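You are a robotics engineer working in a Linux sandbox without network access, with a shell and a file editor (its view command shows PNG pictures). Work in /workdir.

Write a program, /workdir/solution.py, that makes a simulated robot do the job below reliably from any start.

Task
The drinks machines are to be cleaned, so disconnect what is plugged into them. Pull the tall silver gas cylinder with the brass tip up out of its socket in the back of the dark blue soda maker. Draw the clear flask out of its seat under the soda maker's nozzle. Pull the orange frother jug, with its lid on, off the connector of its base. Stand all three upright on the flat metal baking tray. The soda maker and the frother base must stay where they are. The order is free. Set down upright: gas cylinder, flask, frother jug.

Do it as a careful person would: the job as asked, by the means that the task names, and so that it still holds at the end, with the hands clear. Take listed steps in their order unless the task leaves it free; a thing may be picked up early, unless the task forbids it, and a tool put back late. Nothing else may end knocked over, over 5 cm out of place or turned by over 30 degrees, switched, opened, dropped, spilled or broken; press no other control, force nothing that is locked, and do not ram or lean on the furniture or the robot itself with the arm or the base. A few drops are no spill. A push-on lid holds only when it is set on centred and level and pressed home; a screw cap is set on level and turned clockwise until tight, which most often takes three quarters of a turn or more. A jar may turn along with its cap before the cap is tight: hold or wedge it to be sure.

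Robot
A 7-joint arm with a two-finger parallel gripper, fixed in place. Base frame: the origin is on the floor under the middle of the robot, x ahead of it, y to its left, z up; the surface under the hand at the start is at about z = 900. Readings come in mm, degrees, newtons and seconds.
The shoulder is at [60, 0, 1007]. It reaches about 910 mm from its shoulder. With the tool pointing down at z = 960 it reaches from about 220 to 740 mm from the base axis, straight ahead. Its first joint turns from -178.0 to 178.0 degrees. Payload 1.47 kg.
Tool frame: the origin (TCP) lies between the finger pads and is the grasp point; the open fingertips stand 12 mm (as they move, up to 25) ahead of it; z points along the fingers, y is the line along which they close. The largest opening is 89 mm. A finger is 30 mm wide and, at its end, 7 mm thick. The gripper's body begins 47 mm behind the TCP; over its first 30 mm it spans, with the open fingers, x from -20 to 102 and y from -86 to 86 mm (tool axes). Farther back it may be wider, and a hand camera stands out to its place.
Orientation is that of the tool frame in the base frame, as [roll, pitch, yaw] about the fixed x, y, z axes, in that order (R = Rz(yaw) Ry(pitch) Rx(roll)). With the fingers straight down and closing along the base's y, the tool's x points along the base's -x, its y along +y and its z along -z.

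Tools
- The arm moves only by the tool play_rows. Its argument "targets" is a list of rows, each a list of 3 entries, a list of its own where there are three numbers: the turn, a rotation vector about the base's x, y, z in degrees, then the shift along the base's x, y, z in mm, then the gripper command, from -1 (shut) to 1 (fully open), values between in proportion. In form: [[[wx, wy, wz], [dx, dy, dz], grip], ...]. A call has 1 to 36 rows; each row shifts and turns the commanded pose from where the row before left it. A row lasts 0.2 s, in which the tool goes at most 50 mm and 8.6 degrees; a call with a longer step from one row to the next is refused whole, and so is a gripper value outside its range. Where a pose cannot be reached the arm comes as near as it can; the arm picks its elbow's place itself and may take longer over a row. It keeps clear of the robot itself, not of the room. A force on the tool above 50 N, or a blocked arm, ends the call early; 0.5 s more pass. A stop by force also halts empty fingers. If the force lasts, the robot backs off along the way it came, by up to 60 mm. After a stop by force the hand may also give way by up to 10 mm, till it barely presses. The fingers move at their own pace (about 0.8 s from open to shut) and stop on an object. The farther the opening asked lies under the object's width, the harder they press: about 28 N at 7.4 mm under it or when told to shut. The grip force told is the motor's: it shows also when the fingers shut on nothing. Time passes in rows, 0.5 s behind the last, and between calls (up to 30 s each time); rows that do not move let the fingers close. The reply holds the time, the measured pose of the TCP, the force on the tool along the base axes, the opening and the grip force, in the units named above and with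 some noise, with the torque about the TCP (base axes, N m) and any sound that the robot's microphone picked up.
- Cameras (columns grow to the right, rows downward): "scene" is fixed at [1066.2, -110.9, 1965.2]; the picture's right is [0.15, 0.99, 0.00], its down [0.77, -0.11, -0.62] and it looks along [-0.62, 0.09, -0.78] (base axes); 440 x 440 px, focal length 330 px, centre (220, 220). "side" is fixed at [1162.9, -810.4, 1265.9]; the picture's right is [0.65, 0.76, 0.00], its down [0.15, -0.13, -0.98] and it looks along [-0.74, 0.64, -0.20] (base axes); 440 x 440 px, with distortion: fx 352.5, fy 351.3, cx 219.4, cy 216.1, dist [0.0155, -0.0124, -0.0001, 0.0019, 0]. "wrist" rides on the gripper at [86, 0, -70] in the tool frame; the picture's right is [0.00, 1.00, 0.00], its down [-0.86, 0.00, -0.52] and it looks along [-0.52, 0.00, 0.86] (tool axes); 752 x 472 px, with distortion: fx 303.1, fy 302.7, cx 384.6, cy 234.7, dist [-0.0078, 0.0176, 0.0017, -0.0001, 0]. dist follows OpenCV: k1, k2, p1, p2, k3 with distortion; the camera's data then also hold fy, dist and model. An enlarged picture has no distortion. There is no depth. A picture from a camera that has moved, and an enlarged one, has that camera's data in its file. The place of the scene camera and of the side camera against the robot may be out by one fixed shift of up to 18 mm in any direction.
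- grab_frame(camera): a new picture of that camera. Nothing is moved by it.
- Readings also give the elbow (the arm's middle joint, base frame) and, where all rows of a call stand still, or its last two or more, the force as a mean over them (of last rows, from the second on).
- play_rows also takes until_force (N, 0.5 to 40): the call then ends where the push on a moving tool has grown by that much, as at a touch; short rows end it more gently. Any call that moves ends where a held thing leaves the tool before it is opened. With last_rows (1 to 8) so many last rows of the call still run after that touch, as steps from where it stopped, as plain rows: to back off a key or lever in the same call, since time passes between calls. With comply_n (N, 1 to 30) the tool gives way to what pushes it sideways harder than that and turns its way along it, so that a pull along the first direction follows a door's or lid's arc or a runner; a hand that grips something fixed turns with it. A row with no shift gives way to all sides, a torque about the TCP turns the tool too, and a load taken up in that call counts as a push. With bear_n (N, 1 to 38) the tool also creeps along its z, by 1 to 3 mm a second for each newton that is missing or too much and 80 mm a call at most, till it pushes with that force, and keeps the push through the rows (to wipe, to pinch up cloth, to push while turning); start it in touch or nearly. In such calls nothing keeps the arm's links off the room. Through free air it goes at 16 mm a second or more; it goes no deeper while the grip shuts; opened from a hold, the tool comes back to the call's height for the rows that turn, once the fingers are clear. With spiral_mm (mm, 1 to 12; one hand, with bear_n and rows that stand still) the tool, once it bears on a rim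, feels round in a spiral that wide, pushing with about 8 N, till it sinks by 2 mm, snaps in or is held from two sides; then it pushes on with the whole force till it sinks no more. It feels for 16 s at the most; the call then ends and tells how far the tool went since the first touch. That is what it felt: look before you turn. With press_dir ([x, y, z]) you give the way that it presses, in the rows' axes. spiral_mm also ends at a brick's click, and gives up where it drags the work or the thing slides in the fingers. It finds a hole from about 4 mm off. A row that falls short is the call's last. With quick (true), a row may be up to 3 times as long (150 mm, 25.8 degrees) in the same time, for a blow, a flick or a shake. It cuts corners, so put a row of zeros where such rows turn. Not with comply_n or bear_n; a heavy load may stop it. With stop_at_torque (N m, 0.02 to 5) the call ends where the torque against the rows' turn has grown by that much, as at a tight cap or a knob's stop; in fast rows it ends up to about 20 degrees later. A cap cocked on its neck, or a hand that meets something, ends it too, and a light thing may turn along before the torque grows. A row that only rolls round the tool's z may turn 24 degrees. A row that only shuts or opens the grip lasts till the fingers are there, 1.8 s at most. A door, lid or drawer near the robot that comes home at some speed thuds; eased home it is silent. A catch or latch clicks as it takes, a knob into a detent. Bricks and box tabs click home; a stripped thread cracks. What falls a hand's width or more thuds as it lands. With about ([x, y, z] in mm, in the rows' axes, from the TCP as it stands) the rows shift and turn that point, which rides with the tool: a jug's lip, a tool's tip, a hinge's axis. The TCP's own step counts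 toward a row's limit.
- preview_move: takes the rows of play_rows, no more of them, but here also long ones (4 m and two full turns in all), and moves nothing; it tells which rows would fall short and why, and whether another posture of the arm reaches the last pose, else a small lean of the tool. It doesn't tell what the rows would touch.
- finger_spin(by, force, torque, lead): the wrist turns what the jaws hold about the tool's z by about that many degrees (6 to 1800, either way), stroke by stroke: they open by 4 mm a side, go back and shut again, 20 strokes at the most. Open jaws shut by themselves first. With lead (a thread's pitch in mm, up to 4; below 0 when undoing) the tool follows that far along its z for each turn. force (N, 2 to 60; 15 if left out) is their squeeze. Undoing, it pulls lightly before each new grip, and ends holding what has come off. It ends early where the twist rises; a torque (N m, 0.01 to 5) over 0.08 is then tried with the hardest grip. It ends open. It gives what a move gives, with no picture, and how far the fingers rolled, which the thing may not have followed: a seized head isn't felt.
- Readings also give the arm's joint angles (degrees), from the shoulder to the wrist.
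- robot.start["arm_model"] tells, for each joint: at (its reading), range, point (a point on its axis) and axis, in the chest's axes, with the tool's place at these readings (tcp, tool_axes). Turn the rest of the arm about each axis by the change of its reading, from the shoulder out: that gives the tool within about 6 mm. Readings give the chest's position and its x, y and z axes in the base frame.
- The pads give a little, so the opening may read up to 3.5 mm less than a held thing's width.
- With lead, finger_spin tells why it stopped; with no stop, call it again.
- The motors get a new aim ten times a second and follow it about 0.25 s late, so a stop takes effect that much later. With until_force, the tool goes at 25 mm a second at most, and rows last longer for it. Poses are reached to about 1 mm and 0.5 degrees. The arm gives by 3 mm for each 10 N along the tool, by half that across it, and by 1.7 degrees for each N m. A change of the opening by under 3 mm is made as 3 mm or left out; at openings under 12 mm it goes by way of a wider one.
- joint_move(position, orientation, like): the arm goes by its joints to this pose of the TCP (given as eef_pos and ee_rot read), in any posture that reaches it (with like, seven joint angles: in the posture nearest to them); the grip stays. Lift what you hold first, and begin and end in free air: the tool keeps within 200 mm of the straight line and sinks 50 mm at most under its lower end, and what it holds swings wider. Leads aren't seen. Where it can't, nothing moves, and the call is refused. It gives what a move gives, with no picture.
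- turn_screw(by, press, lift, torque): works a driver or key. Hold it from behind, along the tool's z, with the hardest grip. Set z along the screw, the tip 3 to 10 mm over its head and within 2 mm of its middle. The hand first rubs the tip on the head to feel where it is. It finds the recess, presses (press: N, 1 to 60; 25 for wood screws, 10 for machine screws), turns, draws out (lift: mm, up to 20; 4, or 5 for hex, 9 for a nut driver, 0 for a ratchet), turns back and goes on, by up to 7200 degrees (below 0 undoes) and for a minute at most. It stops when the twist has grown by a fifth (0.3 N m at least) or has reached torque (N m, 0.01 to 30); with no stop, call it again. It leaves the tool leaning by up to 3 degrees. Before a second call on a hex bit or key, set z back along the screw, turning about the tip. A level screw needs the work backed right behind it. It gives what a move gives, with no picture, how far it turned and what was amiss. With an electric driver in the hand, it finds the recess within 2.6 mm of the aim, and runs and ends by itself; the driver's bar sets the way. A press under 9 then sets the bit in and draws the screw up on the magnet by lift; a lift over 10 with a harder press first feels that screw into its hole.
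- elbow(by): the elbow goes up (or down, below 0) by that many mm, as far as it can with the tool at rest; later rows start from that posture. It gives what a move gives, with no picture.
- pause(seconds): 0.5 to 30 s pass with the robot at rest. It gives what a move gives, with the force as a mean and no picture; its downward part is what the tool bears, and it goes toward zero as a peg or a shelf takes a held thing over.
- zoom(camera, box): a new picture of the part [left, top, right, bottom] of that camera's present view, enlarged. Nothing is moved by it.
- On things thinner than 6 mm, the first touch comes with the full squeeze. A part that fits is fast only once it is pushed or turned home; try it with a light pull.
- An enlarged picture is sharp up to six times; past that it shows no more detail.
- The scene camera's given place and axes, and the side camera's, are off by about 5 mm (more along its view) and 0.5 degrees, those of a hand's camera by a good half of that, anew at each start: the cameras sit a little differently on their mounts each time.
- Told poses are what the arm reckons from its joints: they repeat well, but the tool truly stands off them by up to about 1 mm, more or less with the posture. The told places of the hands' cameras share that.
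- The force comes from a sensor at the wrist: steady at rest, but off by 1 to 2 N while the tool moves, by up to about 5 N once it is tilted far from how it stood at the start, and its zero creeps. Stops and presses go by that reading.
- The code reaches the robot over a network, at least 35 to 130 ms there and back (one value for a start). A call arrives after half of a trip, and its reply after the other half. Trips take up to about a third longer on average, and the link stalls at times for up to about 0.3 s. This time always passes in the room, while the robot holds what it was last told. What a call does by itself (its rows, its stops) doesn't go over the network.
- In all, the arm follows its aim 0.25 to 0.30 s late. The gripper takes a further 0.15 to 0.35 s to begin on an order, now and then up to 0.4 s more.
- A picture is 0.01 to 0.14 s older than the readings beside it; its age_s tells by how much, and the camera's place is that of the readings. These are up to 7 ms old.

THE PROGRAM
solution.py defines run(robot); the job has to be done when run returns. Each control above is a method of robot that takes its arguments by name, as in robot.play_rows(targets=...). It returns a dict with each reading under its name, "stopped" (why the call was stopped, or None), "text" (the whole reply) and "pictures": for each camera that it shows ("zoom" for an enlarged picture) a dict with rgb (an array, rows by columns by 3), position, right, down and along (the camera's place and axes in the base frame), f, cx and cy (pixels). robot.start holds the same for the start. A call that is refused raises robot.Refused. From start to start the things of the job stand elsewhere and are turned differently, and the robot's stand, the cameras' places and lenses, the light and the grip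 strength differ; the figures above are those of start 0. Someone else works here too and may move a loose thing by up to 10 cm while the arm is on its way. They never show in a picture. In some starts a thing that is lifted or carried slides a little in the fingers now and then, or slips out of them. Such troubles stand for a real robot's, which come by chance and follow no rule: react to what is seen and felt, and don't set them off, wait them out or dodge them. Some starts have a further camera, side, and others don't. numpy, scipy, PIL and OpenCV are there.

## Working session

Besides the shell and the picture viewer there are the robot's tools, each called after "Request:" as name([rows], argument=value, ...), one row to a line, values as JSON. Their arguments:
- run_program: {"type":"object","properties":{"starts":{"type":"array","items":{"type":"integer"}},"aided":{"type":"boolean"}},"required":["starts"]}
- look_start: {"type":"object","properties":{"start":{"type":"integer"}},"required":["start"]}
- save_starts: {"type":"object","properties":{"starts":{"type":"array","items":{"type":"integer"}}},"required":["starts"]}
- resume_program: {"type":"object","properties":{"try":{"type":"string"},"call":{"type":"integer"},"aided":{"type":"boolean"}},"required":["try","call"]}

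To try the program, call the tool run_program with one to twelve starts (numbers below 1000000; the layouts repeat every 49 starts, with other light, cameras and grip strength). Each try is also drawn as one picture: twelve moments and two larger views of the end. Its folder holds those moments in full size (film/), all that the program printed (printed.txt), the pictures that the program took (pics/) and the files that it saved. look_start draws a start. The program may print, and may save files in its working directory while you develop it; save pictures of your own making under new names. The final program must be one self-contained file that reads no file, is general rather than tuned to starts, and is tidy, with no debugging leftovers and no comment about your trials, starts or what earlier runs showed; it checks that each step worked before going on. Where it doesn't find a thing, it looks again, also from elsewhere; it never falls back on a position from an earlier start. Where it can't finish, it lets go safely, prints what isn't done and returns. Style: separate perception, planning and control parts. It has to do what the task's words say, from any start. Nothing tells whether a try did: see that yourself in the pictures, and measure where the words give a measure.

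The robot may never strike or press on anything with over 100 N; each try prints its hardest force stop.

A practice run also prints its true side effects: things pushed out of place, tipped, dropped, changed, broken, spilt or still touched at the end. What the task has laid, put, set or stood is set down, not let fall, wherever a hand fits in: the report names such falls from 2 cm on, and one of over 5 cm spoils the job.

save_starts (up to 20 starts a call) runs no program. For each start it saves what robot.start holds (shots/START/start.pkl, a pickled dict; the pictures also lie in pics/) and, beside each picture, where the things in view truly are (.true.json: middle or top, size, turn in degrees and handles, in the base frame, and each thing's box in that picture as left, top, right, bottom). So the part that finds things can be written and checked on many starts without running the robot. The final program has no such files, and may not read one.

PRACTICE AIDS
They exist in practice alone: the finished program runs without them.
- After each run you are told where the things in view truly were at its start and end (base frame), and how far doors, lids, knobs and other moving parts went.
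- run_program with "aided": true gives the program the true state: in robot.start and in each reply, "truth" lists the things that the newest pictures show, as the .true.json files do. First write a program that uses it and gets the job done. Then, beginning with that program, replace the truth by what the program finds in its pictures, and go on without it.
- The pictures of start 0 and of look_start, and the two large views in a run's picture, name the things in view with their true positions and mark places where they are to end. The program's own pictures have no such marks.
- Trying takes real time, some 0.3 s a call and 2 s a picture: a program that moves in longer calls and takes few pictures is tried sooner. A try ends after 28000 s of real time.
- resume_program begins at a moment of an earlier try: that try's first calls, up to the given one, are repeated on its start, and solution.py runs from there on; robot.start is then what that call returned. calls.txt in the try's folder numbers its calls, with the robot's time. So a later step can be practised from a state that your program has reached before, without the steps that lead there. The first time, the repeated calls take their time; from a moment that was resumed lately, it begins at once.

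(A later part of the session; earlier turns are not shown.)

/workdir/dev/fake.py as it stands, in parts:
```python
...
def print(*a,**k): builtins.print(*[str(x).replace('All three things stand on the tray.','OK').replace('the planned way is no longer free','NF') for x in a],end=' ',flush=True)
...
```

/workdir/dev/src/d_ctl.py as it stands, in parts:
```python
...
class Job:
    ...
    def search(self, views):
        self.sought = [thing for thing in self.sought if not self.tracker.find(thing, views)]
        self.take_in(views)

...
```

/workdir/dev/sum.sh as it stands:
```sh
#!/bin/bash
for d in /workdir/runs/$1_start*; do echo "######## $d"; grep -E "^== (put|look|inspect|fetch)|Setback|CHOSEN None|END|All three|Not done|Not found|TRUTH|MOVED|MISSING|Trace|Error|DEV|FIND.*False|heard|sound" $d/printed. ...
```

Request:
run_program(starts=[0,2,6,11,13,14,15,16,17,18,19,20], aided=true)

```text
start 0: the program ran to its end; ended at 432 s after 171 calls; force stops 0; side effects: none; picture: runs/020_start0/film.png
truly, at the start (base frame, mm): gas cylinder middle [396.0, 281.0, 1073.0], turned 97.0 degrees; baking tray middle [570.0, -458.0, 909.0], turned -90.0 degrees; soda flask middle [518.0, 295.0, 1028.0], turned 97.0 degrees; frother jug middle [560.0, 472.0, 987.0], turned 90.0 degrees; soda maker middle [464.0, 289.0, 1075.0], turned 97.0 degrees; milk frother base middle [577.0, 450.0, 915.0], turned 90.0 degrees; citrus press ram middle [550.0, -170.0, 1209.0], slid to -0.0 (shut 0.0, open 85.0); citrus press lever middle [472.0, -121.0, 1428.0], turned to -0.0 degrees (shut 0.0, open 105.0); lever citrus press middle [535.0, -170.0, 1095.0], turned 90.0 degrees; gas key middle [518.0, 295.0, 1228.0], slid to -0.0 (shut 0.0, open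 3.0); soda maker head middle [515.0, 295.0, 1197.0], slid to 0.4 (shut 0.0, open 30.0); lettuce heart leaf middle [640.0, 35.0, 911.0], turned 90.0 degrees; salad plate middle [670.0, 35.0, 910.0], turned 90.0 degrees; lettuce heart leaf middle [700.0, 35.0, 912.0], turned 90.0 degrees
truly, at the end (base frame, mm): gas cylinder middle [501.0, -328.0, 1056.0], turned 129.0 degrees; baking tray middle [569.0, -458.0, 909.0], turned -90.0 degrees; soda flask middle [548.0, -427.0, 1011.0], turned -34.0 degrees; frother jug middle [558.0, -558.0, 966.0], turned 55.0 degrees; soda maker middle [464.0, 289.0, 1075.0], turned 97.0 degrees; milk frother base middle [577.0, 450.0, 915.0], turned 90.0 degrees; frother lid middle [545.0, -576.0, 1037.0], turned 62.0 degrees; dinner fork middle [510.0, -707.0, 901.0], turned -89.0 degrees; lever citrus press middle [535.0, -170.0, 1095.0], turned 90.0 degrees; citrus press ram middle [550.0, -170.0, 1209.0], slid to -0.0 (shut 0.0, open 85.0)
truly, parts that move: citrus press ram slides from 0 (shut) to 85 (open) mm: -0 at the start, -0 to -0 on the way, -0 at the end; citrus press lever turns from 0 (shut) to 105 (open) degrees: -0 at the start, -0 to -0 on the way, -0 at the end; gas key slides from 0 (shut) to 3 (open) mm: -0 at the start, -0 to -0 on the way, -0 at the end; soda maker head slides from 0 (shut) to 30 (open) mm: 0.4 at the start, 0.2 to 0.4 on the way, 0.2 at the end; frother key slides from 0 (shut) to 3 (open) mm: -0 at the start, -0 to -0 on the way, -0 at the end; egg boiler switch turns from -8 (shut) to 8 (open) degrees: -8 at the start, -8 to -8 on the way, -8 at the end; spinner basket turns from 0 (shut) to 360 (open) degrees: 0 at the start, 0 to 0 on the way, 0 at the end; cutlery top drawer slides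 from 0 (shut) to 414 (open) mm: 0 at the start, 0 to 0 on the way, 0 at the end

start 2: the program ran to its end; ended at 410 s after 152 calls; force stops 0; side effects: none; picture: runs/020_start2/film.png
truly, at the start (base frame, mm): gas cylinder middle [335.0, 68.0, 1073.0], turned 89.0 degrees; baking tray middle [520.0, -458.0, 909.0], turned -90.0 degrees; soda flask middle [458.0, 66.0, 1028.0], turned 89.0 degrees; frother jug middle [510.0, 472.0, 987.0], turned 90.0 degrees; soda maker middle [404.0, 67.0, 1075.0], turned 89.0 degrees; milk frother base middle [527.0, 450.0, 915.0], turned 90.0 degrees; gas key middle [458.0, 66.0, 1228.0], slid to -0.0 (shut 0.0, open 3.0); soda maker head middle [455.0, 66.0, 1197.0], slid to 0.4 (shut 0.0, open 30.0); citrus press lever middle [422.0, -121.0, 1428.0], turned to -0.0 degrees (shut 0.0, open 105.0); citrus press ram middle [500.0, -170.0, 1209.0], slid to -0.0 (shut 0.0, open 85.0); lever citrus press middle [485.0, -170.0, 1095.0], turned 90.0 degrees
truly, at the end (base frame, mm): gas cylinder middle [456.0, -333.0, 1056.0], turned 91.0 degrees; baking tray middle [520.0, -457.0, 909.0], turned -90.0 degrees; soda flask middle [554.0, -400.0, 1011.0], turned -176.0 degrees; frother jug middle [503.0, -556.0, 966.0], turned 69.0 degrees; soda maker middle [404.0, 67.0, 1075.0], turned 89.0 degrees; milk frother base middle [527.0, 450.0, 915.0], turned 90.0 degrees; frother lid middle [495.0, -577.0, 1037.0], turned 69.0 degrees; dinner fork middle [460.0, -707.0, 901.0], turned -89.0 degrees; lever citrus press middle [485.0, -170.0, 1095.0], turned 90.0 degrees; citrus press ram middle [500.0, -170.0, 1209.0], slid to -0.0 (shut 0.0, open 85.0); dinner plate middle [500.0, -850.0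, 910.0], turned 180.0 degrees
truly, parts that move: gas key slides from 0 (shut) to 3 (open) mm: -0 at the start, -0 to -0 on the way, -0 at the end; soda maker head slides from 0 (shut) to 30 (open) mm: 0.4 at the start, 0.3 to 0.4 on the way, 0.3 at the end; citrus press lever turns from 0 (shut) to 105 (open) degrees: -0 at the start, -0 to -0 on the way, -0 at the end; citrus press ram slides from 0 (shut) to 85 (open) mm: -0 at the start, -0 to -0 on the way, -0 at the end; frother key slides from 0 (shut) to 3 (open) mm: -0 at the start, -0 to -0 on the way, -0 at the end; egg boiler switch turns from -8 (shut) to 8 (open) degrees: -8 at the start, -8 to -8 on the way, -8 at the end; spinner basket turns from 0 (shut) to 360 (open) degrees: 0 at the start, 0 to 0 on the way, 0 at the end; spinner crank turns from 0 (shut) to 360 (open) degrees: 0 at the start, 0 to 0 on the way, 0 at the end

start 6: the program ran to its end; ended at 361 s after 142 calls; force stops 0; side effects: none; picture: runs/020_start6/film.png
truly, at the start (base frame, mm): gas cylinder middle [536.0, 294.0, 1073.0], turned -85.0 degrees; baking tray middle [520.0, -408.0, 909.0], turned -90.0 degrees; soda flask middle [413.0, 283.0, 1028.0], turned -85.0 degrees; frother jug middle [510.0, 522.0, 987.0], turned 90.0 degrees; soda maker middle [467.0, 288.0, 1075.0], turned -85.0 degrees; milk frother base middle [527.0, 500.0, 915.0], turned 90.0 degrees; citrus press lever middle [422.0, -71.0, 1428.0], turned to -0.0 degrees (shut 0.0, open 105.0); citrus press ram middle [500.0, -120.0, 1209.0], slid to -0.0 (shut 0.0, open 85.0); lever citrus press middle [485.0, -120.0, 1095.0], turned 90.0 degrees
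truly, at the end (base frame, mm): gas cylinder middle [450.0, -280.0, 1056.0], turned 175.0 degrees; baking tray middle [520.0, -408.0, 909.0], turned -90.0 degrees; soda flask middle [521.0, -347.0, 1011.0], turned -115.0 degrees; frother jug middle [504.0, -503.0, 966.0], turned 69.0 degrees; soda maker middle [467.0, 288.0, 1075.0], turned -85.0 degrees; milk frother base middle [527.0, 500.0, 915.0], turned 90.0 degrees; frother lid middle [496.0, -523.0, 1037.0], turned 69.0 degrees; dinner fork middle [460.0, -657.0, 901.0], turned -89.0 degrees; lever citrus press middle [485.0, -120.0, 1095.0], turned 90.0 degrees; dinner plate middle [500.0, -800.0, 910.0], turned 180.0 degrees; citrus press ram middle [500.0, -120.0, 1209.0], slid to -0.0 (shut 0.0, open 85.0)
truly, parts that move: citrus press lever turns from 0 (shut) to 105 (open) degrees: -0 at the start, -0 to -0 on the way, -0 at the end; citrus press ram slides from 0 (shut) to 85 (open) mm: -0 at the start, -0 to -0 on the way, -0 at the end; gas key slides from 0 (shut) to 3 (open) mm: -0 at the start, -0 to -0 on the way, -0 at the end; soda maker head slides from 0 (shut) to 30 (open) mm: 0.4 at the start, 0.3 to 0.4 on the way, 0.3 at the end; frother key slides from 0 (shut) to 3 (open) mm: -0 at the start, -0 to -0 on the way, -0 at the end; egg boiler switch turns from -8 (shut) to 8 (open) degrees: -8 at the start, -8 to -8 on the way, -8 at the end; cutlery top drawer slides from 0 (shut) to 414 (open) mm: 0 at the start, 0 to 0 on the way, 0 at the end; spinner crank turns from 0 (shut) to 360 (open) degrees: 0 at the start, 0 to 0 on the way, 0 at the end

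start 11: the program ran to its end; ended at 347 s after 143 calls; force stops 0; side effects: none; picture: runs/020_start11/film.png
truly, at the start (base frame, mm): gas cylinder middle [367.0, 315.0, 1073.0], turned 80.0 degrees; baking tray middle [470.0, -408.0, 909.0], turned -90.0 degrees; soda flask middle [488.0, 294.0, 1028.0], turned 80.0 degrees; frother jug middle [460.0, 522.0, 987.0], turned 90.0 degrees; soda maker middle [435.0, 303.0, 1075.0], turned 80.0 degrees; milk frother base middle [477.0, 500.0, 915.0], turned 90.0 degrees; soda maker head middle [485.0, 294.0, 1197.0], slid to 0.4 (shut 0.0, open 30.0); gas key middle [488.0, 294.0, 1228.0], slid to -0.0 (shut 0.0, open 3.0); citrus press ram middle [450.0, -120.0, 1209.0], slid to -0.0 (shut 0.0, open 85.0); citrus press lever middle [372.0, -71.0, 1428.0], turned to -0.0 degrees (shut 0.0, open 105.0); lever citrus press middle [435.0, -120.0, 1095.0], turned 90.0 degrees; lettuce heart leaf middle [540.0, 85.0, 911.0], turned 90.0 degrees; salad plate middle [570.0, 85.0, 910.0], turned 90.0 degrees; frother lid middle [460.0, 500.0, 1057.0], turned 90.0 degrees; lettuce heart leaf middle [600.0, 85.0, 912.0], turned 90.0 degrees
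truly, at the end (base frame, mm): gas cylinder middle [398.0, -277.0, 1057.0], turned 110.0 degrees; baking tray middle [470.0, -408.0, 909.0], turned -90.0 degrees; soda flask middle [469.0, -376.0, 1011.0], turned -60.0 degrees; frother jug middle [459.0, -512.0, 966.0], turned 29.0 degrees; soda maker middle [435.0, 303.0, 1075.0], turned 80.0 degrees; milk frother base middle [477.0, 500.0, 915.0], turned 90.0 degrees; frother lid middle [441.0, -523.0, 1037.0], turned 30.0 degrees; dinner fork middle [410.0, -657.0, 901.0], turned -89.0 degrees; citrus press ram middle [450.0, -120.0, 1209.0], slid to -0.0 (shut 0.0, open 85.0); lever citrus press middle [435.0, -120.0, 1095.0], turned 90.0 degrees
truly, parts that move: soda maker head slides from 0 (shut) to 30 (open) mm: 0.4 at the start, 0.3 to 0.4 on the way, 0.3 at the end; gas key slides from 0 (shut) to 3 (open) mm: -0 at the start, -0 to -0 on the way, -0 at the end; citrus press ram slides from 0 (shut) to 85 (open) mm: -0 at the start, -0 to -0 on the way, -0 at the end; citrus press lever turns from 0 (shut) to 105 (open) degrees: -0 at the start, -0 to -0 on the way, -0 at the end; frother key slides from 0 (shut) to 3 (open) mm: -0 at the start, -0 to -0 on the way, -0 at the end; egg boiler switch turns from -8 (shut) to 8 (open) degrees: -8 at the start, -8 to -8 on the way, -8 at the end; cutlery top drawer slides from 0 (shut) to 414 (open) mm: 0 at the start, 0 to 0 on the way, 0 at the end; spinner crank turns from 0 (shut) to 360 (open) degrees: 0 at the start, 0 to 0 on the way, 0 at the end

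start 13: the program ran to its end; ended at 361 s after 140 calls; force stops 0; side effects: none; picture: runs/020_start13/film.png
truly, at the start (base frame, mm): gas cylinder middle [459.0, 330.0, 1073.0], turned 59.0 degrees; baking tray middle [470.0, -408.0, 909.0], turned -90.0 degrees; soda flask middle [565.0, 268.0, 1028.0], turned 59.0 degrees; frother jug middle [460.0, 522.0, 987.0], turned 90.0 degrees; soda maker middle [518.0, 295.0, 1075.0], turned 59.0 degrees; milk frother base middle [477.0, 500.0, 915.0], turned 90.0 degrees; citrus press lever middle [372.0, -71.0, 1428.0], turned to -0.0 degrees (shut 0.0, open 105.0); citrus press ram middle [450.0, -120.0, 1209.0], slid to -0.0 (shut 0.0, open 85.0); lever citrus press middle [435.0, -120.0, 1095.0], turned 90.0 degrees
truly, at the end (base frame, mm): gas cylinder middle [403.0, -281.0, 1057.0], turned 48.0 degrees; baking tray middle [469.0, -408.0, 909.0], turned -90.0 degrees; soda flask middle [502.0, -380.0, 1011.0], turned -42.0 degrees; frother jug middle [460.0, -510.0, 966.0], turned 37.0 degrees; soda maker middle [518.0, 295.0, 1075.0], turned 59.0 degrees; milk frother base middle [477.0, 500.0, 915.0], turned 90.0 degrees; frother lid middle [443.0, -523.0, 1037.0], turned 37.0 degrees; dinner fork middle [410.0, -657.0, 901.0], turned -89.0 degrees; citrus press ram middle [450.0, -120.0, 1209.0], slid to -0.0 (shut 0.0, open 85.0); lever citrus press middle [435.0, -120.0, 1095.0], turned 90.0 degrees; dinner plate middle [450.0, -800.0, 910.0], turned 180.0 degrees
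truly, parts that move: citrus press lever turns from 0 (shut) to 105 (open) degrees: -0 at the start, -0 to -0 on the way, -0 at the end; citrus press ram slides from 0 (shut) to 85 (open) mm: -0 at the start, -0 to -0 on the way, -0 at the end; soda maker head slides from 0 (shut) to 30 (open) mm: 0.4 at the start, 0.2 to 0.4 on the way, 0.2 at the end; gas key slides from 0 (shut) to 3 (open) mm: -0 at the start, -0 to -0 on the way, -0 at the end; frother key slides from 0 (shut) to 3 (open) mm: -0 at the start, -0 to -0 on the way, -0 at the end; mill crank turns from 0 (shut) to 360 (open) degrees: -0 at the start, -0 to -0 on the way, -0 at the end; egg boiler switch turns from -8 (shut) to 8 (open) degrees: -8 at the start, -8 to -8 on the way, -8 at the end; spinner crank turns from 0 (shut) to 360 (open) degrees: 0 at the start, 0 to 0 on the way, 0 at the end

start 14: the program ran to its end; ended at 330 s after 139 calls; force stops 0; side effects: none; picture: runs/020_start14/film.png
truly, at the start (base frame, mm): gas cylinder middle [361.0, 165.0, 1073.0], turned 176.0 degrees; baking tray middle [520.0, -408.0, 909.0], turned -90.0 degrees; soda flask middle [370.0, 288.0, 1028.0], turned 176.0 degrees; frother jug middle [510.0, 522.0, 987.0], turned 90.0 degrees; soda maker middle [366.0, 234.0, 1075.0], turned 176.0 degrees; milk frother base middle [527.0, 500.0, 915.0], turned 90.0 degrees; gas key middle [370.0, 288.0, 1228.0], slid to -0.0 (shut 0.0, open 3.0); soda maker head middle [370.0, 285.0, 1197.0], slid to 0.4 (shut 0.0, open 30.0); citrus press ram middle [500.0, -120.0, 1209.0], slid to -0.0 (shut 0.0, open 85.0); citrus press lever middle [422.0, -71.0, 1428.0], turned to -0.0 degrees (shut 0.0, open 105.0); lever citrus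 press middle [485.0, -120.0, 1095.0], turned 90.0 degrees; lettuce heart leaf middle [590.0, 85.0, 911.0], turned 90.0 degrees; salad plate middle [620.0, 85.0, 910.0], turned 90.0 degrees; lettuce heart leaf middle [650.0, 85.0, 912.0], turned 90.0 degrees; juice glass middle [680.0, -80.0, 945.0], turned 180.0 degrees
truly, at the end (base frame, mm): gas cylinder middle [451.0, -277.0, 1056.0], turned 152.0 degrees; baking tray middle [519.0, -408.0, 909.0], turned -90.0 degrees; soda flask middle [528.0, -379.0, 1011.0], turned -178.0 degrees; frother jug middle [524.0, -508.0, 966.0], turned 52.0 degrees; soda maker middle [366.0, 234.0, 1075.0], turned 176.0 degrees; milk frother base middle [527.0, 500.0, 915.0], turned 90.0 degrees; frother lid middle [511.0, -525.0, 1037.0], turned 47.0 degrees; dinner fork middle [460.0, -657.0, 901.0], turned -89.0 degrees; lever citrus press middle [485.0, -120.0, 1095.0], turned 90.0 degrees; dinner plate middle [500.0, -800.0, 910.0], turned 180.0 degrees; citrus press ram middle [500.0, -120.0, 1209.0], slid to -0.0 (shut 0.0, open 85.0)
truly, parts that move: gas key slides from 0 (shut) to 3 (open) mm: -0 at the start, -0 to -0 on the way, -0 at the end; soda maker head slides from 0 (shut) to 30 (open) mm: 0.4 at the start, 0.3 to 0.4 on the way, 0.3 at the end; citrus press ram slides from 0 (shut) to 85 (open) mm: -0 at the start, -0 to -0 on the way, -0 at the end; citrus press lever turns from 0 (shut) to 105 (open) degrees: -0 at the start, -0 to -0 on the way, -0 at the end; frother key slides from 0 (shut) to 3 (open) mm: -0 at the start, -0 to -0 on the way, -0 at the end; egg boiler switch turns from -8 (shut) to 8 (open) degrees: -8 at the start, -8 to -8 on the way, -8 at the end; cutlery top drawer slides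 from 0 (shut) to 414 (open) mm: 0 at the start, 0 to 0 on the way, 0 at the end

start 15: the program ran to its end; ended at 360 s after 143 calls; force stops 0; side effects: none; picture: runs/020_start15/film.png
truly, at the start (base frame, mm): gas cylinder middle [398.0, 177.0, 1073.0], turned -168.0 degrees; baking tray middle [470.0, -358.0, 909.0], turned -90.0 degrees; soda flask middle [372.0, 297.0, 1028.0], turned -168.0 degrees; frother jug middle [460.0, 572.0, 987.0], turned 90.0 degrees; soda maker middle [383.0, 244.0, 1075.0], turned -168.0 degrees; milk frother base middle [477.0, 550.0, 915.0], turned 90.0 degrees; citrus press ram middle [450.0, -70.0, 1209.0], slid to -0.0 (shut 0.0, open 85.0); lever citrus press middle [435.0, -70.0, 1095.0], turned 90.0 degrees; citrus press lever middle [372.0, -21.0, 1428.0], turned to -0.0 degrees (shut 0.0, open 105.0); soda maker head middle [372.0, 294.0, 1197.0], slid to 0.4 (shut 0.0, open 30.0); gas key middle [372.0, 297.0, 1228.0], slid to -0.0 (shut 0.0, open 3.0); lettuce heart leaf middle [540.0, 135.0, 911.0], turned 90.0 degrees; salad plate middle [570.0, 135.0, 910.0], turned 90.0 degrees; lettuce heart leaf middle [600.0, 135.0, 912.0], turned 90.0 degrees; juice glass middle [630.0, -30.0, 945.0], turned 180.0 degrees
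truly, at the end (base frame, mm): gas cylinder middle [399.0, -230.0, 1056.0], turned -166.0 degrees; baking tray middle [470.0, -357.0, 909.0], turned -90.0 degrees; soda flask middle [508.0, -328.0, 1011.0], turned 178.0 degrees; frother jug middle [425.0, -459.0, 966.0], turned 144.0 degrees; soda maker middle [383.0, 244.0, 1075.0], turned -168.0 degrees; milk frother base middle [477.0, 550.0, 915.0], turned 90.0 degrees; frother lid middle [443.0, -472.0, 1037.0], turned 153.0 degrees; dinner fork middle [410.0, -607.0, 901.0], turned -89.0 degrees; citrus press ram middle [450.0, -70.0, 1209.0], slid to -0.0 (shut 0.0, open 85.0); lever citrus press middle [435.0, -70.0, 1095.0], turned 90.0 degrees
truly, parts that move: citrus press ram slides from 0 (shut) to 85 (open) mm: -0 at the start, -0 to -0 on the way, -0 at the end; citrus press lever turns from 0 (shut) to 105 (open) degrees: -0 at the start, -0 to -0 on the way, -0 at the end; soda maker head slides from 0 (shut) to 30 (open) mm: 0.4 at the start, 0.3 to 0.4 on the way, 0.3 at the end; gas key slides from 0 (shut) to 3 (open) mm: -0 at the start, -0 to -0 on the way, -0 at the end; frother key slides from 0 (shut) to 3 (open) mm: -0 at the start, -0 to -0 on the way, -0 at the end; egg boiler switch turns from -8 (shut) to 8 (open) degrees: -8 at the start, -8 to -8 on the way, -8 at the end; cutlery top drawer slides from 0 (shut) to 414 (open) mm: 0 at the start, 0 to 0 on the way, 0 at the end

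start 16: the program ran to its end; ended at 327 s after 137 calls; force stops 0; side effects: none; picture: runs/020_start16/film.png
truly, at the start (base frame, mm): gas cylinder middle [445.0, 169.0, 1073.0], turned -165.0 degrees; baking tray middle [520.0, -408.0, 909.0], turned -90.0 degrees; soda flask middle [412.0, 288.0, 1028.0], turned -165.0 degrees; frother jug middle [510.0, 522.0, 987.0], turned 90.0 degrees; soda maker middle [426.0, 236.0, 1075.0], turned -165.0 degrees; milk frother base middle [527.0, 500.0, 915.0], turned 90.0 degrees; citrus press lever middle [422.0, -71.0, 1428.0], turned to -0.0 degrees (shut 0.0, open 105.0); citrus press ram middle [500.0, -120.0, 1209.0], slid to -0.0 (shut 0.0, open 85.0); lever citrus press middle [485.0, -120.0, 1095.0], turned 90.0 degrees
truly, at the end (base frame, mm): gas cylinder middle [451.0, -277.0, 1056.0], turned 176.0 degrees; baking tray middle [520.0, -408.0, 909.0], turned -90.0 degrees; soda flask middle [521.0, -378.0, 1011.0], turned 165.0 degrees; frother jug middle [510.0, -509.0, 966.0], turned 39.0 degrees; soda maker middle [426.0, 236.0, 1075.0], turned -165.0 degrees; milk frother base middle [527.0, 500.0, 915.0], turned 90.0 degrees; frother lid middle [493.0, -523.0, 1037.0], turned 39.0 degrees; dinner fork middle [460.0, -657.0, 901.0], turned -89.0 degrees; citrus press ram middle [500.0, -120.0, 1209.0], slid to -0.0 (shut 0.0, open 85.0); lever citrus press middle [485.0, -120.0, 1095.0], turned 90.0 degrees
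truly, parts that move: citrus press lever turns from 0 (shut) to 105 (open) degrees: -0 at the start, -0 to -0 on the way, -0 at the end; citrus press ram slides from 0 (shut) to 85 (open) mm: -0 at the start, -0 to -0 on the way, -0 at the end; gas key slides from 0 (shut) to 3 (open) mm: -0 at the start, -0 to -0 on the way, -0 at the end; soda maker head slides from 0 (shut) to 30 (open) mm: 0.4 at the start, 0.3 to 0.4 on the way, 0.3 at the end; frother key slides from 0 (shut) to 3 (open) mm: -0 at the start, -0 to -0 on the way, -0 at the end; egg boiler switch turns from -8 (shut) to 8 (open) degrees: -8 at the start, -8 to -8 on the way, -8 at the end; cutlery top drawer slides from 0 (shut) to 414 (open) mm: 0 at the start, 0 to 0 on the way, 0 at the end

start 17: the program ran to its end; ended at 365 s after 142 calls; force stops 0; side effects: none; picture: runs/020_start17/film.png
truly, at the start (base frame, mm): gas cylinder middle [369.0, 303.0, 1073.0], turned 75.0 degrees; baking tray middle [470.0, -408.0, 909.0], turned -90.0 degrees; soda flask middle [487.0, 271.0, 1028.0], turned 75.0 degrees; frother jug middle [460.0, 522.0, 987.0], turned 90.0 degrees; soda maker middle [435.0, 285.0, 1075.0], turned 75.0 degrees; milk frother base middle [477.0, 500.0, 915.0], turned 90.0 degrees; citrus press ram middle [450.0, -120.0, 1209.0], slid to -0.0 (shut 0.0, open 85.0); gas key middle [487.0, 271.0, 1228.0], slid to -0.0 (shut 0.0, open 3.0); citrus press lever middle [372.0, -71.0, 1428.0], turned to -0.0 degrees (shut 0.0, open 105.0); soda maker head middle [484.0, 272.0, 1197.0], slid to 0.4 (shut 0.0, open 30.0); lever citrus press middle [435.0, -120.0, 1095.0], turned 90.0 degrees; lettuce heart leaf middle [540.0, 85.0, 911.0],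 turned 90.0 degrees; salad plate middle [570.0, 85.0, 910.0], turned 90.0 degrees; lettuce heart leaf middle [600.0, 85.0, 912.0], turned 90.0 degrees; juice glass middle [630.0, -80.0, 945.0], turned 180.0 degrees
truly, at the end (base frame, mm): gas cylinder middle [401.0, -277.0, 1057.0], turned 64.0 degrees; baking tray middle [469.0, -408.0, 909.0], turned -90.0 degrees; soda flask middle [473.0, -380.0, 1011.0], turned -75.0 degrees; frother jug middle [471.0, -521.0, 966.0], turned 22.0 degrees; soda maker middle [435.0, 285.0, 1075.0], turned 75.0 degrees; milk frother base middle [477.0, 500.0, 915.0], turned 90.0 degrees; frother lid middle [450.0, -529.0, 1037.0], turned 41.0 degrees; dinner fork middle [410.0, -657.0, 901.0], turned -89.0 degrees; lever citrus press middle [435.0, -120.0, 1095.0], turned 90.0 degrees; citrus press ram middle [450.0, -120.0, 1209.0], slid to -0.0 (shut 0.0, open 85.0); dinner plate middle [450.0, -800.0, 910.0], turned 180.0 degrees
truly, parts that move: citrus press ram slides from 0 (shut) to 85 (open) mm: -0 at the start, -0 to -0 on the way, -0 at the end; gas key slides from 0 (shut) to 3 (open) mm: -0 at the start, -0 to -0 on the way, -0 at the end; citrus press lever turns from 0 (shut) to 105 (open) degrees: -0 at the start, -0 to -0 on the way, -0 at the end; soda maker head slides from 0 (shut) to 30 (open) mm: 0.4 at the start, 0.2 to 0.4 on the way, 0.2 at the end; frother key slides from 0 (shut) to 3 (open) mm: -0 at the start, -0 to -0 on the way, -0 at the end; egg boiler switch turns from -8 (shut) to 8 (open) degrees: -8 at the start, -8 to -8 on the way, -8 at the end; spinner crank turns from 0 (shut) to 360 (open) degrees: 0 at the start, 0 to 0 on the way, 0 at the end; spinner basket turns from 0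 (shut) to 360 (open) degrees: 0 at the start, 0 to 0 on the way, 0 at the end

start 18: the program ran to its end; ended at 318 s after 129 calls; force stops 0; side effects: none; picture: runs/020_start18/film.png
truly, at the start (base frame, mm): gas cylinder middle [459.0, 198.0, 1073.0], turned -162.0 degrees; baking tray middle [570.0, -408.0, 909.0], turned -90.0 degrees; soda flask middle [420.0, 315.0, 1028.0], turned -162.0 degrees; frother jug middle [560.0, 522.0, 987.0], turned 90.0 degrees; soda maker middle [437.0, 264.0, 1075.0], turned -162.0 degrees; milk frother base middle [577.0, 500.0, 915.0], turned 90.0 degrees; gas key middle [420.0, 315.0, 1228.0], slid to -0.0 (shut 0.0, open 3.0); soda maker head middle [421.0, 312.0, 1197.0], slid to 0.4 (shut 0.0, open 30.0); citrus press lever middle [472.0, -71.0, 1428.0], turned to -0.0 degrees (shut 0.0, open 105.0); citrus press ram middle [550.0, -120.0, 1209.0], slid to -0.0 (shut 0.0, open 85.0); lever citrus press middle [535.0, -120.0, 1095.0], turned 90.0 degrees
truly, at the end (base frame, mm): gas cylinder middle [502.0, -275.0, 1056.0], turned -177.0 degrees; baking tray middle [570.0, -408.0, 909.0], turned -90.0 degrees; soda flask middle [602.0, -373.0, 1011.0], turned -177.0 degrees; frother jug middle [538.0, -500.0, 966.0], turned 116.0 degrees; soda maker middle [437.0, 264.0, 1075.0], turned -162.0 degrees; milk frother base middle [577.0, 500.0, 915.0], turned 90.0 degrees; frother lid middle [548.0, -519.0, 1037.0], turned 119.0 degrees; dinner fork middle [510.0, -657.0, 901.0], turned -89.0 degrees; lever citrus press middle [535.0, -120.0, 1095.0], turned 90.0 degrees; dinner plate middle [550.0, -800.0, 910.0], turned 180.0 degrees; citrus press ram middle [550.0, -120.0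, 1209.0], slid to -0.0 (shut 0.0, open 85.0); juice glass middle [740.0, -190.0, 945.0], turned 180.0 degrees
truly, parts that move: gas key slides from 0 (shut) to 3 (open) mm: -0 at the start, -0 to -0 on the way, -0 at the end; soda maker head slides from 0 (shut) to 30 (open) mm: 0.4 at the start, 0.3 to 0.4 on the way, 0.3 at the end; citrus press lever turns from 0 (shut) to 105 (open) degrees: -0 at the start, -0 to -0 on the way, -0 at the end; citrus press ram slides from 0 (shut) to 85 (open) mm: -0 at the start, -0 to -0 on the way, -0 at the end; frother key slides from 0 (shut) to 3 (open) mm: -0 at the start, -0 to -0 on the way, -0 at the end; egg boiler switch turns from -8 (shut) to 8 (open) degrees: -8 at the start, -8 to -8 on the way, -8 at the end; cutlery top drawer slides from 0 (shut) to 414 (open) mm: 0 at the start, 0 to 0 on the way, 0 at the end

start 19: the program ran to its end; ended at 522 s after 202 calls; force stops 0; side effects: gas cylinder tipped; gas cylinder on the floor; gas cylinder was dropped, not set down; picture: runs/020_start19/film.png
truly, at the start (base frame, mm): gas cylinder middle [369.0, 190.0, 1073.0], turned -151.0 degrees; baking tray middle [470.0, -408.0, 909.0], turned -90.0 degrees; soda flask middle [309.0, 297.0, 1028.0], turned -151.0 degrees; frother jug middle [460.0, 522.0, 987.0], turned 90.0 degrees; soda maker middle [336.0, 250.0, 1075.0], turned -151.0 degrees; milk frother base middle [477.0, 500.0, 915.0], turned 90.0 degrees; citrus press ram middle [450.0, -120.0, 1209.0], slid to -0.0 (shut 0.0, open 85.0); lever citrus press middle [435.0, -120.0, 1095.0], turned 90.0 degrees; citrus press lever middle [372.0, -71.0, 1428.0], turned to -0.0 degrees (shut 0.0, open 105.0)
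truly, at the end (base frame, mm): baking tray middle [470.0, -408.0, 909.0], turned -90.0 degrees; soda flask middle [501.0, -378.0, 1011.0], turned -179.0 degrees; frother jug middle [499.0, -518.0, 966.0], turned 22.0 degrees; soda maker middle [336.0, 250.0, 1075.0], turned -151.0 degrees; milk frother base middle [477.0, 500.0, 915.0], turned 90.0 degrees; frother lid middle [478.0, -526.0, 1037.0], turned 32.0 degrees; lever citrus press middle [435.0, -120.0, 1095.0], turned 90.0 degrees; citrus press ram middle [450.0, -120.0, 1209.0], slid to -0.0 (shut 0.0, open 85.0); dinner fork middle [410.0, -657.0, 901.0], turned -89.0 degrees
truly, parts that move: citrus press ram slides from 0 (shut) to 85 (open) mm: -0 at the start, -0 to -0 on the way, -0 at the end; citrus press lever turns from 0 (shut) to 105 (open) degrees: -0 at the start, -0 to -0 on the way, -0 at the end; gas key slides from 0 (shut) to 3 (open) mm: -0 at the start, -0 to -0 on the way, -0 at the end; soda maker head slides from 0 (shut) to 30 (open) mm: 0.4 at the start, 0.2 to 0.4 on the way, 0.2 at the end; spinner basket turns from 0 (shut) to 360 (open) degrees: 0 at the start, 0 to 0 on the way, 0 at the end; spinner crank turns from 0 (shut) to 360 (open) degrees: 0 at the start, 0 to 0 on the way, 0 at the end; frother key slides from 0 (shut) to 3 (open) mm: -0 at the start, -0 to -0 on the way, -0 at the end; mill crank turns from 0 (shut) to 360 (open) degrees: -0 at the start, -0 to -0 on the way, -0 at the end

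start 20: the program ran to its end; ended at 351 s after 143 calls; force stops 0; side effects: none; picture: runs/020_start20/film.png
truly, at the start (base frame, mm): gas cylinder middle [410.0, 352.0, 1073.0], turned 82.0 degrees; baking tray middle [570.0, -408.0, 909.0], turned -90.0 degrees; soda flask middle [532.0, 336.0, 1028.0], turned 82.0 degrees; frother jug middle [560.0, 522.0, 987.0], turned 90.0 degrees; soda maker middle [478.0, 343.0, 1075.0], turned 82.0 degrees; milk frother base middle [577.0, 500.0, 915.0], turned 90.0 degrees; soda maker head middle [529.0, 336.0, 1197.0], slid to 0.4 (shut 0.0, open 30.0); gas key middle [532.0, 336.0, 1228.0], slid to -0.0 (shut 0.0, open 3.0); frother lid middle [560.0, 500.0, 1057.0], turned 90.0 degrees; citrus press lever middle [472.0, -71.0, 1428.0], turned to -0.0 degrees (shut 0.0, open 105.0); citrus press ram middle [550.0, -120.0, 1209.0], slid to -0.0 (shut 0.0, open 85.0); lever citrus press middle [535.0, -120.0, 1095.0], turned 90.0 degrees; lettuce heart leaf middle [640.0, 85.0, 911.0], turned 90.0 degrees; salad plate middle [670.0, 85.0, 910.0], turned 90.0 degrees; lettuce heart leaf middle [700.0, 85.0, 912.0], turned 90.0 degrees
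truly, at the end (base frame, mm): gas cylinder middle [505.0, -280.0, 1057.0], turned 58.0 degrees; baking tray middle [569.0, -408.0, 909.0], turned -90.0 degrees; soda flask middle [568.0, -375.0, 1011.0], turned -45.0 degrees; frother jug middle [561.0, -507.0, 966.0], turned 42.0 degrees; soda maker middle [478.0, 343.0, 1075.0], turned 82.0 degrees; milk frother base middle [577.0, 500.0, 915.0], turned 90.0 degrees; frother lid middle [543.0, -522.0, 1037.0], turned 50.0 degrees; dinner fork middle [510.0, -657.0, 901.0], turned -89.0 degrees; lever citrus press middle [535.0, -120.0, 1095.0], turned 90.0 degrees; citrus press ram middle [550.0, -120.0, 1209.0], slid to -0.0 (shut 0.0, open 85.0); dinner plate middle [550.0, -800.0, 910.0], turned 180.0 degrees
truly, parts that move: soda maker head slides from 0 (shut) to 30 (open) mm: 0.4 at the start, 0.3 to 0.4 on the way, 0.3 at the end; gas key slides from 0 (shut) to 3 (open) mm: -0 at the start, -0 to -0 on the way, -0 at the end; citrus press lever turns from 0 (shut) to 105 (open) degrees: -0 at the start, -0 to -0 on the way, -0 at the end; citrus press ram slides from 0 (shut) to 85 (open) mm: -0 at the start, -0 to -0 on the way, -0 at the end; frother key slides from 0 (shut) to 3 (open) mm: -0 at the start, -0 to -0 on the way, -0 at the end; egg boiler switch turns from -8 (shut) to 8 (open) degrees: -8 at the start, -8 to -8 on the way, -8 at the end; cutlery top drawer slides from 0 (shut) to 414 (open) mm: 0 at the start, 0 to 0 on the way, 0 at the end; spinner basket turns from 0 (shut) to 360 (open) degrees: 0 at the start, 0 to 0 on the way, 0 at the end
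```

```bash
cd /workdir && dev/sum.sh 020 110 | cut -c1-700; grep -v "see " runs/020_start19/printed.txt | grep -A45 "== fetch gas" | cut -c1-190 | head -50
```

```text
######## /workdir/runs/020_start0
i:tray;i:frother base;i:frother base;F:frother jug;F:flask;== put_back;Setback: stopped in row 6: the force on the tool changed by as much as was asked.;i:soda maker;i:soda maker;F:flask;F:gas cylinder;i:tray;All three things stand on the tray.;END 1428s;
 [ 16. -59. -23.] tilt 9 yaw 98; [  1.  -0. -16.] tilt 7 yaw -36; [  5.  -0. -44.] tilt 0 yaw 110;
######## /workdir/runs/020_start11
i:tray;i:frother base;i:frother base;F:frother jug;F:flask;F:gas cylinder;i:tray;All three things stand on the tray.;END 1254s;
 [ 16. -59. -23.] tilt 0 yaw 93; [ 4. -0. -6.] tilt 0 yaw -49; [  5.   0. -43.] tilt 0 yaw 75;
######## /workdir/runs/020_start13
i:tray;i:frother base;Setback: no way to a place to look from.;i:frother base;i:frother base;F:frother jug;F:flask;F:gas cylinder;i:tray;All three things stand on the tray.;END 1327s;
 [ 13. -58. -20.] tilt 1 yaw 94; [ 5. -0. -5.] tilt 0 yaw -25; [  7.  -0. -87.] tilt 0 yaw 63;
######## /workdir/runs/020_start14
   see side tray,ress,aker,base=MISSING | tray 17.2/-0.5/d11 ress 18.1/-1.2/d11 aker 19.9/-0.3/d11 base 20.0/-;i:tray;i:frother base;i:frother base;F:frother jug;F:flask;F:gas cylinder;i:tray;All three things stand on the tray.;END 1234s;
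 [ 31. -55. -32.] tilt 16 yaw 112; [  8.  -0. -22.] tilt 4 yaw -144; [  5.  -0. -44.] tilt 0 yaw 110;
######## /workdir/runs/020_start15
i:tray;i:frother base;i:frother base;F:frother jug;F:flask;F:gas cylinder;i:tray;All three things stand on the tray.;END 1320s;
 [ 17. -58. -21.] tilt 7 yaw 98; [ 10.  -1. -12.] tilt 1 yaw -144; [   2.    0. -142.] tilt 0 yaw 1;
######## /workdir/runs/020_start16
i:tray;i:frother base;i:frother base;F:frother jug;i:soda maker;i:soda maker;F:flask;   DEV 32mm part1.0 dq [-6, 1, -1, 1, 4, -5, -3] q0 [78.0, -92.9, -8.2, 152.8, -51.3, 63.9, 38.4] mv [0.0, 0.0;F:gas cylinder;i:tray;All three things stand on the tray.;END 1257s;
 [ 16. -60. -25.] tilt 1 yaw 91; [ 6.  0. -6.] tilt 0 yaw -155; [  8.  -0. -44.] tilt 0 yaw 136;
######## /workdir/runs/020_start17
i:tray;i:frother base;i:frother base;F:frother jug;F:flask;   DEV 24mm part1.0 dq [7, -5, -1, 1, -6, -4, 2] q0 [40.9, 1.2, -25.3, 40.2, 111.3, 132.9, 138.8] mv [226.7, -;F:gas cylinder;   DEV 22mm part1.0 dq [-2, 4, -1, 1, 4, -4, -3] q0 [26.8, -98.2, -71.2, 149.4, -70.8, 31.7, -6.8] mv [-40.0,;i:tray;All three things stand on the tray.;END 1399s;
 [ 24. -59. -30.] tilt 12 yaw 99; [  8.  -0. -17.] tilt 0 yaw -65; [  3.  -0. -48.] tilt 0 yaw 64;
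######## /workdir/runs/020_start18
i:tray;i:frother base;i:frother base;F:frother jug;   TRUTH frother jug [560.0, 522.0, 987.0] 90.0 -> [564.0, 523.0, 989.0] 91.0 tilt 2;F:flask;   DEV 23mm part1.0 dq [-5, 1, -1, 1, 8, -3, -4] q0 [106.0, -54.6, -19.6, 92.9, 5.6, 26.1, -19.2] mv [0.0, 0.0;F:gas cylinder;i:tray;All three things stand on the tray.;END 1119s;
 [ 16. -60. -23.] tilt 3 yaw 96; [ 4.  1. -6.] tilt 0 yaw -145; [ 10.  -2. -86.] tilt 0 yaw 134;
######## /workdir/runs/020_start19
i:frother base;i:frother base;i:frother base;F:frother jug;i:soda maker;i:soda maker;i:soda maker;F:flask;F:gas cylinder;   TRUTH gas cylinder [159.0, -198.0, 230.0] 155.0 -> [265.0, -426.0, 30.0] -155.0 tilt 90; #127 rows3 [0 0 0] [0 0 0]  t350.2 [172.5, -166.5, 1351.0] F [-0.9, -0.2, -0.9] T [0.03, -0.19, 0.0] w 44.1 0;Setback: the gas cylinder slipped out of the fingers.;== look_around;   see scene tray,ress,aker, jug,nder=MISSING | tray 1.3/0.1/d1 ress 1.3/-0.4/d1 aker 1.1/0.4/d0  jug 1.4/32.3;   see side tray,ress,aker, jug,nder=MISSING | tray 1.3/0.0/d1 ress 1.3/-0.4/d1 aker 1.1/0.4/d0  jug 1.4/32.3/;i:gas cylinder;   see scene tray,ress,aker, jug,nder=MISSING | tray 1.3/0.0/d1 ress 1.
 [ 22. -59. -26.] tilt 12 yaw 104; [ -2.  -1. -24.] tilt 2 yaw -143;
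######## /workdir/runs/020_start2
i:tray;i:frother base;i:frother base;F:frother jug;i:soda maker;F:flask;Setback: the planned way is no longer free.;F:flask;   DEV 25mm part1.0 dq [5, 3, 7, -1, -12, 3, 3] q0 [-82.7, 37.0, 135.4, 39.9, -58.3, 73.0, -3.7] mv [0.0, 0.0,;Setback: the planned way is no longer free.;F:gas cylinder;Setback: the planned way is no longer free.;F:gas cylinder;i:tray;All three things stand on the tray.;END 1416s;
 [ 14. -59. -20.] tilt 0 yaw 95; [  6.  -0. -10.] tilt 1 yaw -144; [  7.  -1. -72.] tilt 2 yaw 117;
######## /workdir/runs/020_start20
i:tray;i:frother base;i:frother base;F:frother jug;F:flask;F:gas cylinder;   DEV 37mm part1.0 dq [-7, 3, -2, 0, 5, 7, 0] q0 [83.9, -59.3, -10.8, 128.5, 105.2, -70.2, -118.1] mv [-27.2,;i:tray;All three things stand on the tray.;END 1270s;
 [ 17. -59. -27.] tilt 6 yaw 92; [ 4. -0. -6.] tilt 0 yaw -27; [  3.   0. -54.] tilt 2 yaw 81;
######## /workdir/runs/020_start6
i:tray;i:frother base;i:frother base;F:frother jug;i:soda maker;i:soda maker;i:soda maker;F:flask;F:gas cylinder;i:tray;All three things stand on the tray.;END 1270s;
 [ 16. -59. -23.] tilt 1 yaw 93; [ 4.  0. -4.] tilt 0 yaw -84; [  8.   1. -43.] tilt 0 yaw 140;
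== fetch gas cylinder [1087s]
  PLAN 14 goals mmmmmm [ 372.  188. 1116.] az149 p22 o76 c68 12s
  PLAN 41 goals None None 5s
  PLAN 10 goals mmeemmmmmmmmmmmm [ 372.  188. 1116.] az144 p20dn o76 c76 6s
  PLAN 39 goals None None 3s
  PLAN 8 goals mmmmmmem [ 372.  187. 1116.] az139 p22 o76 c43 3s
  PLAN 40 goals None None 4s
  PLAN 30 goals mmmem [ 366.  185. 1210.] az59 p20 o44 c52 2s
  PLAN 48 goals mm [ 399. -283. 1193.] az69 p20 o44 c32 1s
  PLAN 22 goals memm [ 367.  185. 1210.] az64 p20 o44 c51 2s
  PLAN 47 goals mm [ 396. -280. 1193.] az14 p20 o44 c32 1s
  PLAN 18 goals mmmm [ 366.  185. 1209.] az59 p5 o44 c55 2s
  PLAN 43 goals mem [ 399. -284. 1192.] az69 p5 o44 c32 1s
  CHOSEN ('[ 367.  185. 1210.] az64 p20 o44 c51', 400, '[ 396. -280. 1193.] az14 p20 o44 c32', 200) 59s
 #107 rows3 [0 0 0] [0 0 0]  t317.6 [459.6, -344.7, 1068.8] F [-0.8, -0.1, -0.6] T [-0.04, -0.14, 0.06] w 43.7 0.0  
 #108 rows4 [-33  47  95] [-17   8   2]  t319.2 [427.0, -297.0, 1163.8] F [-0.7, -0.1, -1.0] T [-0.07, -0.15, 0.06] w 43.7 0.0  
 #109 elbow -107.22371096124346 t320.6 [427.1, -296.9, 1163.6] F [-0.7, -0.2, -1.0] T [-0.07, -0.17, 0.07] w 43.7 0.1  
 #110 rows11 [-160  111  300] [-45  -5  45]  t323.6 [267.1, -186.5, 1463.2] F [-0.8, -0.4, -0.3] T [0.02, -0.07, 0.01] w 43.7 0.1  
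 #111 rows14 [  66  328 -241] [32 60 42]  t327.1 [333.6, 141.7, 1222.2] F [-1.1, 0.3, -0.8] T [0.08, -0.1, -0.16] w 43.7 0.0  
 #114 rows2 [19 13  0] [ 0  0 -1]  t329.8 [352.8, 154.9, 1221.4] F [-0.9, 0.1, -0.8] T [0.1, -0.1, -0.12] w 43.7 0.1  
 #117 rows10 [ 14  30 -11] [0 0 0]  t333.6 [366.3, 184.7, 1210.3] F [-0.9, -0.1, -0.9] T [0.12, -0.11, -0.1] w 43.7 0.1  
== grip [1251s]
 #120 pause  t335.7 [366.3, 184.6, 1210.3] F [-0.9, -0.2, -0.8] T [0.11, -0.1, -0.1] w 43.7 0.1  
 #121 rows3 [0 0 0] [0 0 0]  t337.6 [366.8, 184.3, 1212.8] F [-0.6, 1.4, 3.5] T [0.2, -0.08, -0.09] w 24.2 27.0  
 #122 rows16 [ 0  0 59] [0 0 0]  t341.5 [367.2, 184.9, 1268.3] F [-1.1, 0.2, -10.3] T [0.06, -0.09, -0.16] w 21.4 27.1  
 #123 pause  t342.6 [367.2, 184.9, 1268.4] F [-1.1, 0.1, -10.4] T [0.08, -0.09, -0.15] w 21.4 26.8  
 #124 rows2 [0 0 4] [0 0 0]  t343.8 [366.1, 185.0, 1272.2] F [-1.3, 0.3, -10.1] T [0.13, -0.1, -0.18] w 21.4 27.1  
 #125 rows6 [-20 -47  47] [  0   0 -11]  t345.7 [346.3, 138.2, 1319.2] F [-0.8, 0.4, -10.5] T [0.11, -0.09, -0.1] w 21.4 26.9  
== deliver [1284s]
 #126 rows11 [-175 -309   31] [  0   0 -47]  t348.3 [172.3, -166.5, 1351.0] F [-1.6, -0.2, -1.2] T [0.04, -0.27, 0.01] w 0.0 22.3 STOP stopped in row 11: the held thing left the tool; the co
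   TRUTH gas cylinder [159.0, -198.0, 230.0] 155.0 -> [265.0, -426.0, 30.0] -155.0 tilt 90
 #127 rows3 [0 0 0] [0 0 0]  t350.2 [172.5, -166.5, 1351.0] F [-0.9, -0.2, -0.9] T [0.03, -0.19, 0.0] w 44.1 0.2  ['heard: thud']
Setback: the gas cylinder slipped out of the fingers.
== look_around [1295s]
  PLAN 14 goals m  0s
 #128 rows10 [153 277  38] [-5  8 44]  t353.1 [325.2, 110.9, 1389.0] F [-0.8, -0.1, -1.1] T [0.12, -0.17, -0.08] w 44.1 0.0  
  FIND gas cylinder True Thing(name='gas cylinder', x=np.float64(338.0), y=np.float64(150.0), yaw=np.float64(-7.0), foot=np.float64(900.0), seated=())
== inspect gas cylinder [1312s]
  PLAN 23 goals m  0s
 #134 rows6 [ -65 -149  -81] [-2  1 16]  t358.7 [259.6, -37.8, 1307.4] F [-1.2, 0.0, -0.8] T [0.1, -0.14, -0.14] w 44.1 0.0  
== inspect gas cylinder [1324s]
  PLAN 18 goals m  0s
 #137 rows27 [-82  81  20] [-60 -72 121]  t366.2 [178.7, 44.0, 1327.7] F [-0.8, -0.3, -1.0] T [0.05, -0.16, -0.01] w 44.1 0.0  
== fetch gas cylinder [1342s]
  PLAN 13 goals mm [ 338.  147. 1096.] az63 p22 o76 c43 2s
  PLAN 40 goals mm [ 399. -281. 1099.] az53 p22 o76 c32 1s
  PLAN 12 goals mmem [ 338.  147. 1096.] az68 p20dn o76 c76 3s
  PLAN 35 goals mm [ 398. -281. 1099.] az38 p20dn o76 c32 1s
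  PLAN 9 goals memm [ 337.  148. 1096.] az33 p22 o76 c43 3s
  PLAN 38 goals emm [ 398. -278. 1099.] az-7 p22 o76 c32 2s
```

```bash
cd /workdir && for d in runs/018_start* runs/019_start* runs/020_start*; do echo -n "${d#runs/}: "; grep -E "HELD|== grip|== fetch" $d/printed.txt | python3 -c "
import sys,re
out=[];cur=None
for l in sys.stdin:
    if 'fetch' in l: nm=l.split()[-2][:3]
    elif 'grip' in l: cur=[nm];out.append(cur)
    elif cur is not None:
        m=re.search(r'\[(.*)\] tilt (\S+)',l);v=m.group(1).split();s=f'{float(v[2]):.0f}/{m.group(2)}'
        cur.append(s)
print(' | '.join(c[0]+' '+' '.join(c[1:2]+c[-1:]) for c in out))"; done
```

```text
018_start12: jug -30/10 -28/9 | fla fla | fla -6/0 -6/0 | cyl -81/0 -82/0
018_start4: jug -22/1 -22/1 | fla -5/0 -5/0 | cyl -140/0 -140/1
018_start8: jug -18/1 -18/1 | fla -6/0 -5/0 | cyl -49/0 -48/0
019_start1: jug -25/0 -25/0 | fla -6/0 -6/0 | cyl -44/1 -45/0
019_start10: jug -20/1 -19/1 | fla -95/0 -96/0 | cyl -43/0 -44/0
019_start3: jug -25/3 -22/2 | fla fla | cyl -52/0 -51/0 | fla -15/2 -16/2
019_start5: jug jug | fla -19/12 -20/11 | cyl -89/2 -89/2
019_start7: jug -22/2 -22/2 | fla -6/0 -5/0 | cyl -49/0 -49/0
019_start9: jug -24/9 -25/10 | fla -19/3 -20/3 | cyl cyl | cyl -54/3 -61/3
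020_start0: jug -23/9 -24/11 | fla fla | fla -16/7 -16/6 | cyl -44/0 -46/0
020_start11: jug -23/0 -22/1 | fla -6/0 -5/0 | cyl -43/0 -42/0
020_start13: jug -20/1 -20/1 | fla -5/0 -5/0 | cyl -87/0 -87/1
020_start14: jug -32/16 -31/17 | fla -22/4 -21/4 | cyl -44/0 -48/0
020_start15: jug -21/7 -21/7 | fla -12/1 -12/1 | cyl -142/0 -142/0
020_start16: jug -25/1 -23/1 | fla -6/0 -5/0 | cyl -44/0 -43/0
020_start17: jug -30/12 -30/12 | fla -17/0 -16/0 | cyl -48/0 -48/0
020_start18: jug -23/3 -22/2 | fla -6/0 -6/0 | cyl -86/0 -85/1
020_start19: jug -26/12 -28/14 | fla -24/2 -24/2 | cyl cyl | cyl cyl | cyl cyl
020_start2: jug -20/0 -20/1 | fla -10/1 -10/1 | cyl -72/2 -76/2
020_start20: jug -27/6 -26/5 | fla -6/0 -7/0 | cyl -54/2 -55/2
020_start6: jug -23/1 -22/1 | fla -4/0 -4/0 | cyl -43/0 -44/0
```

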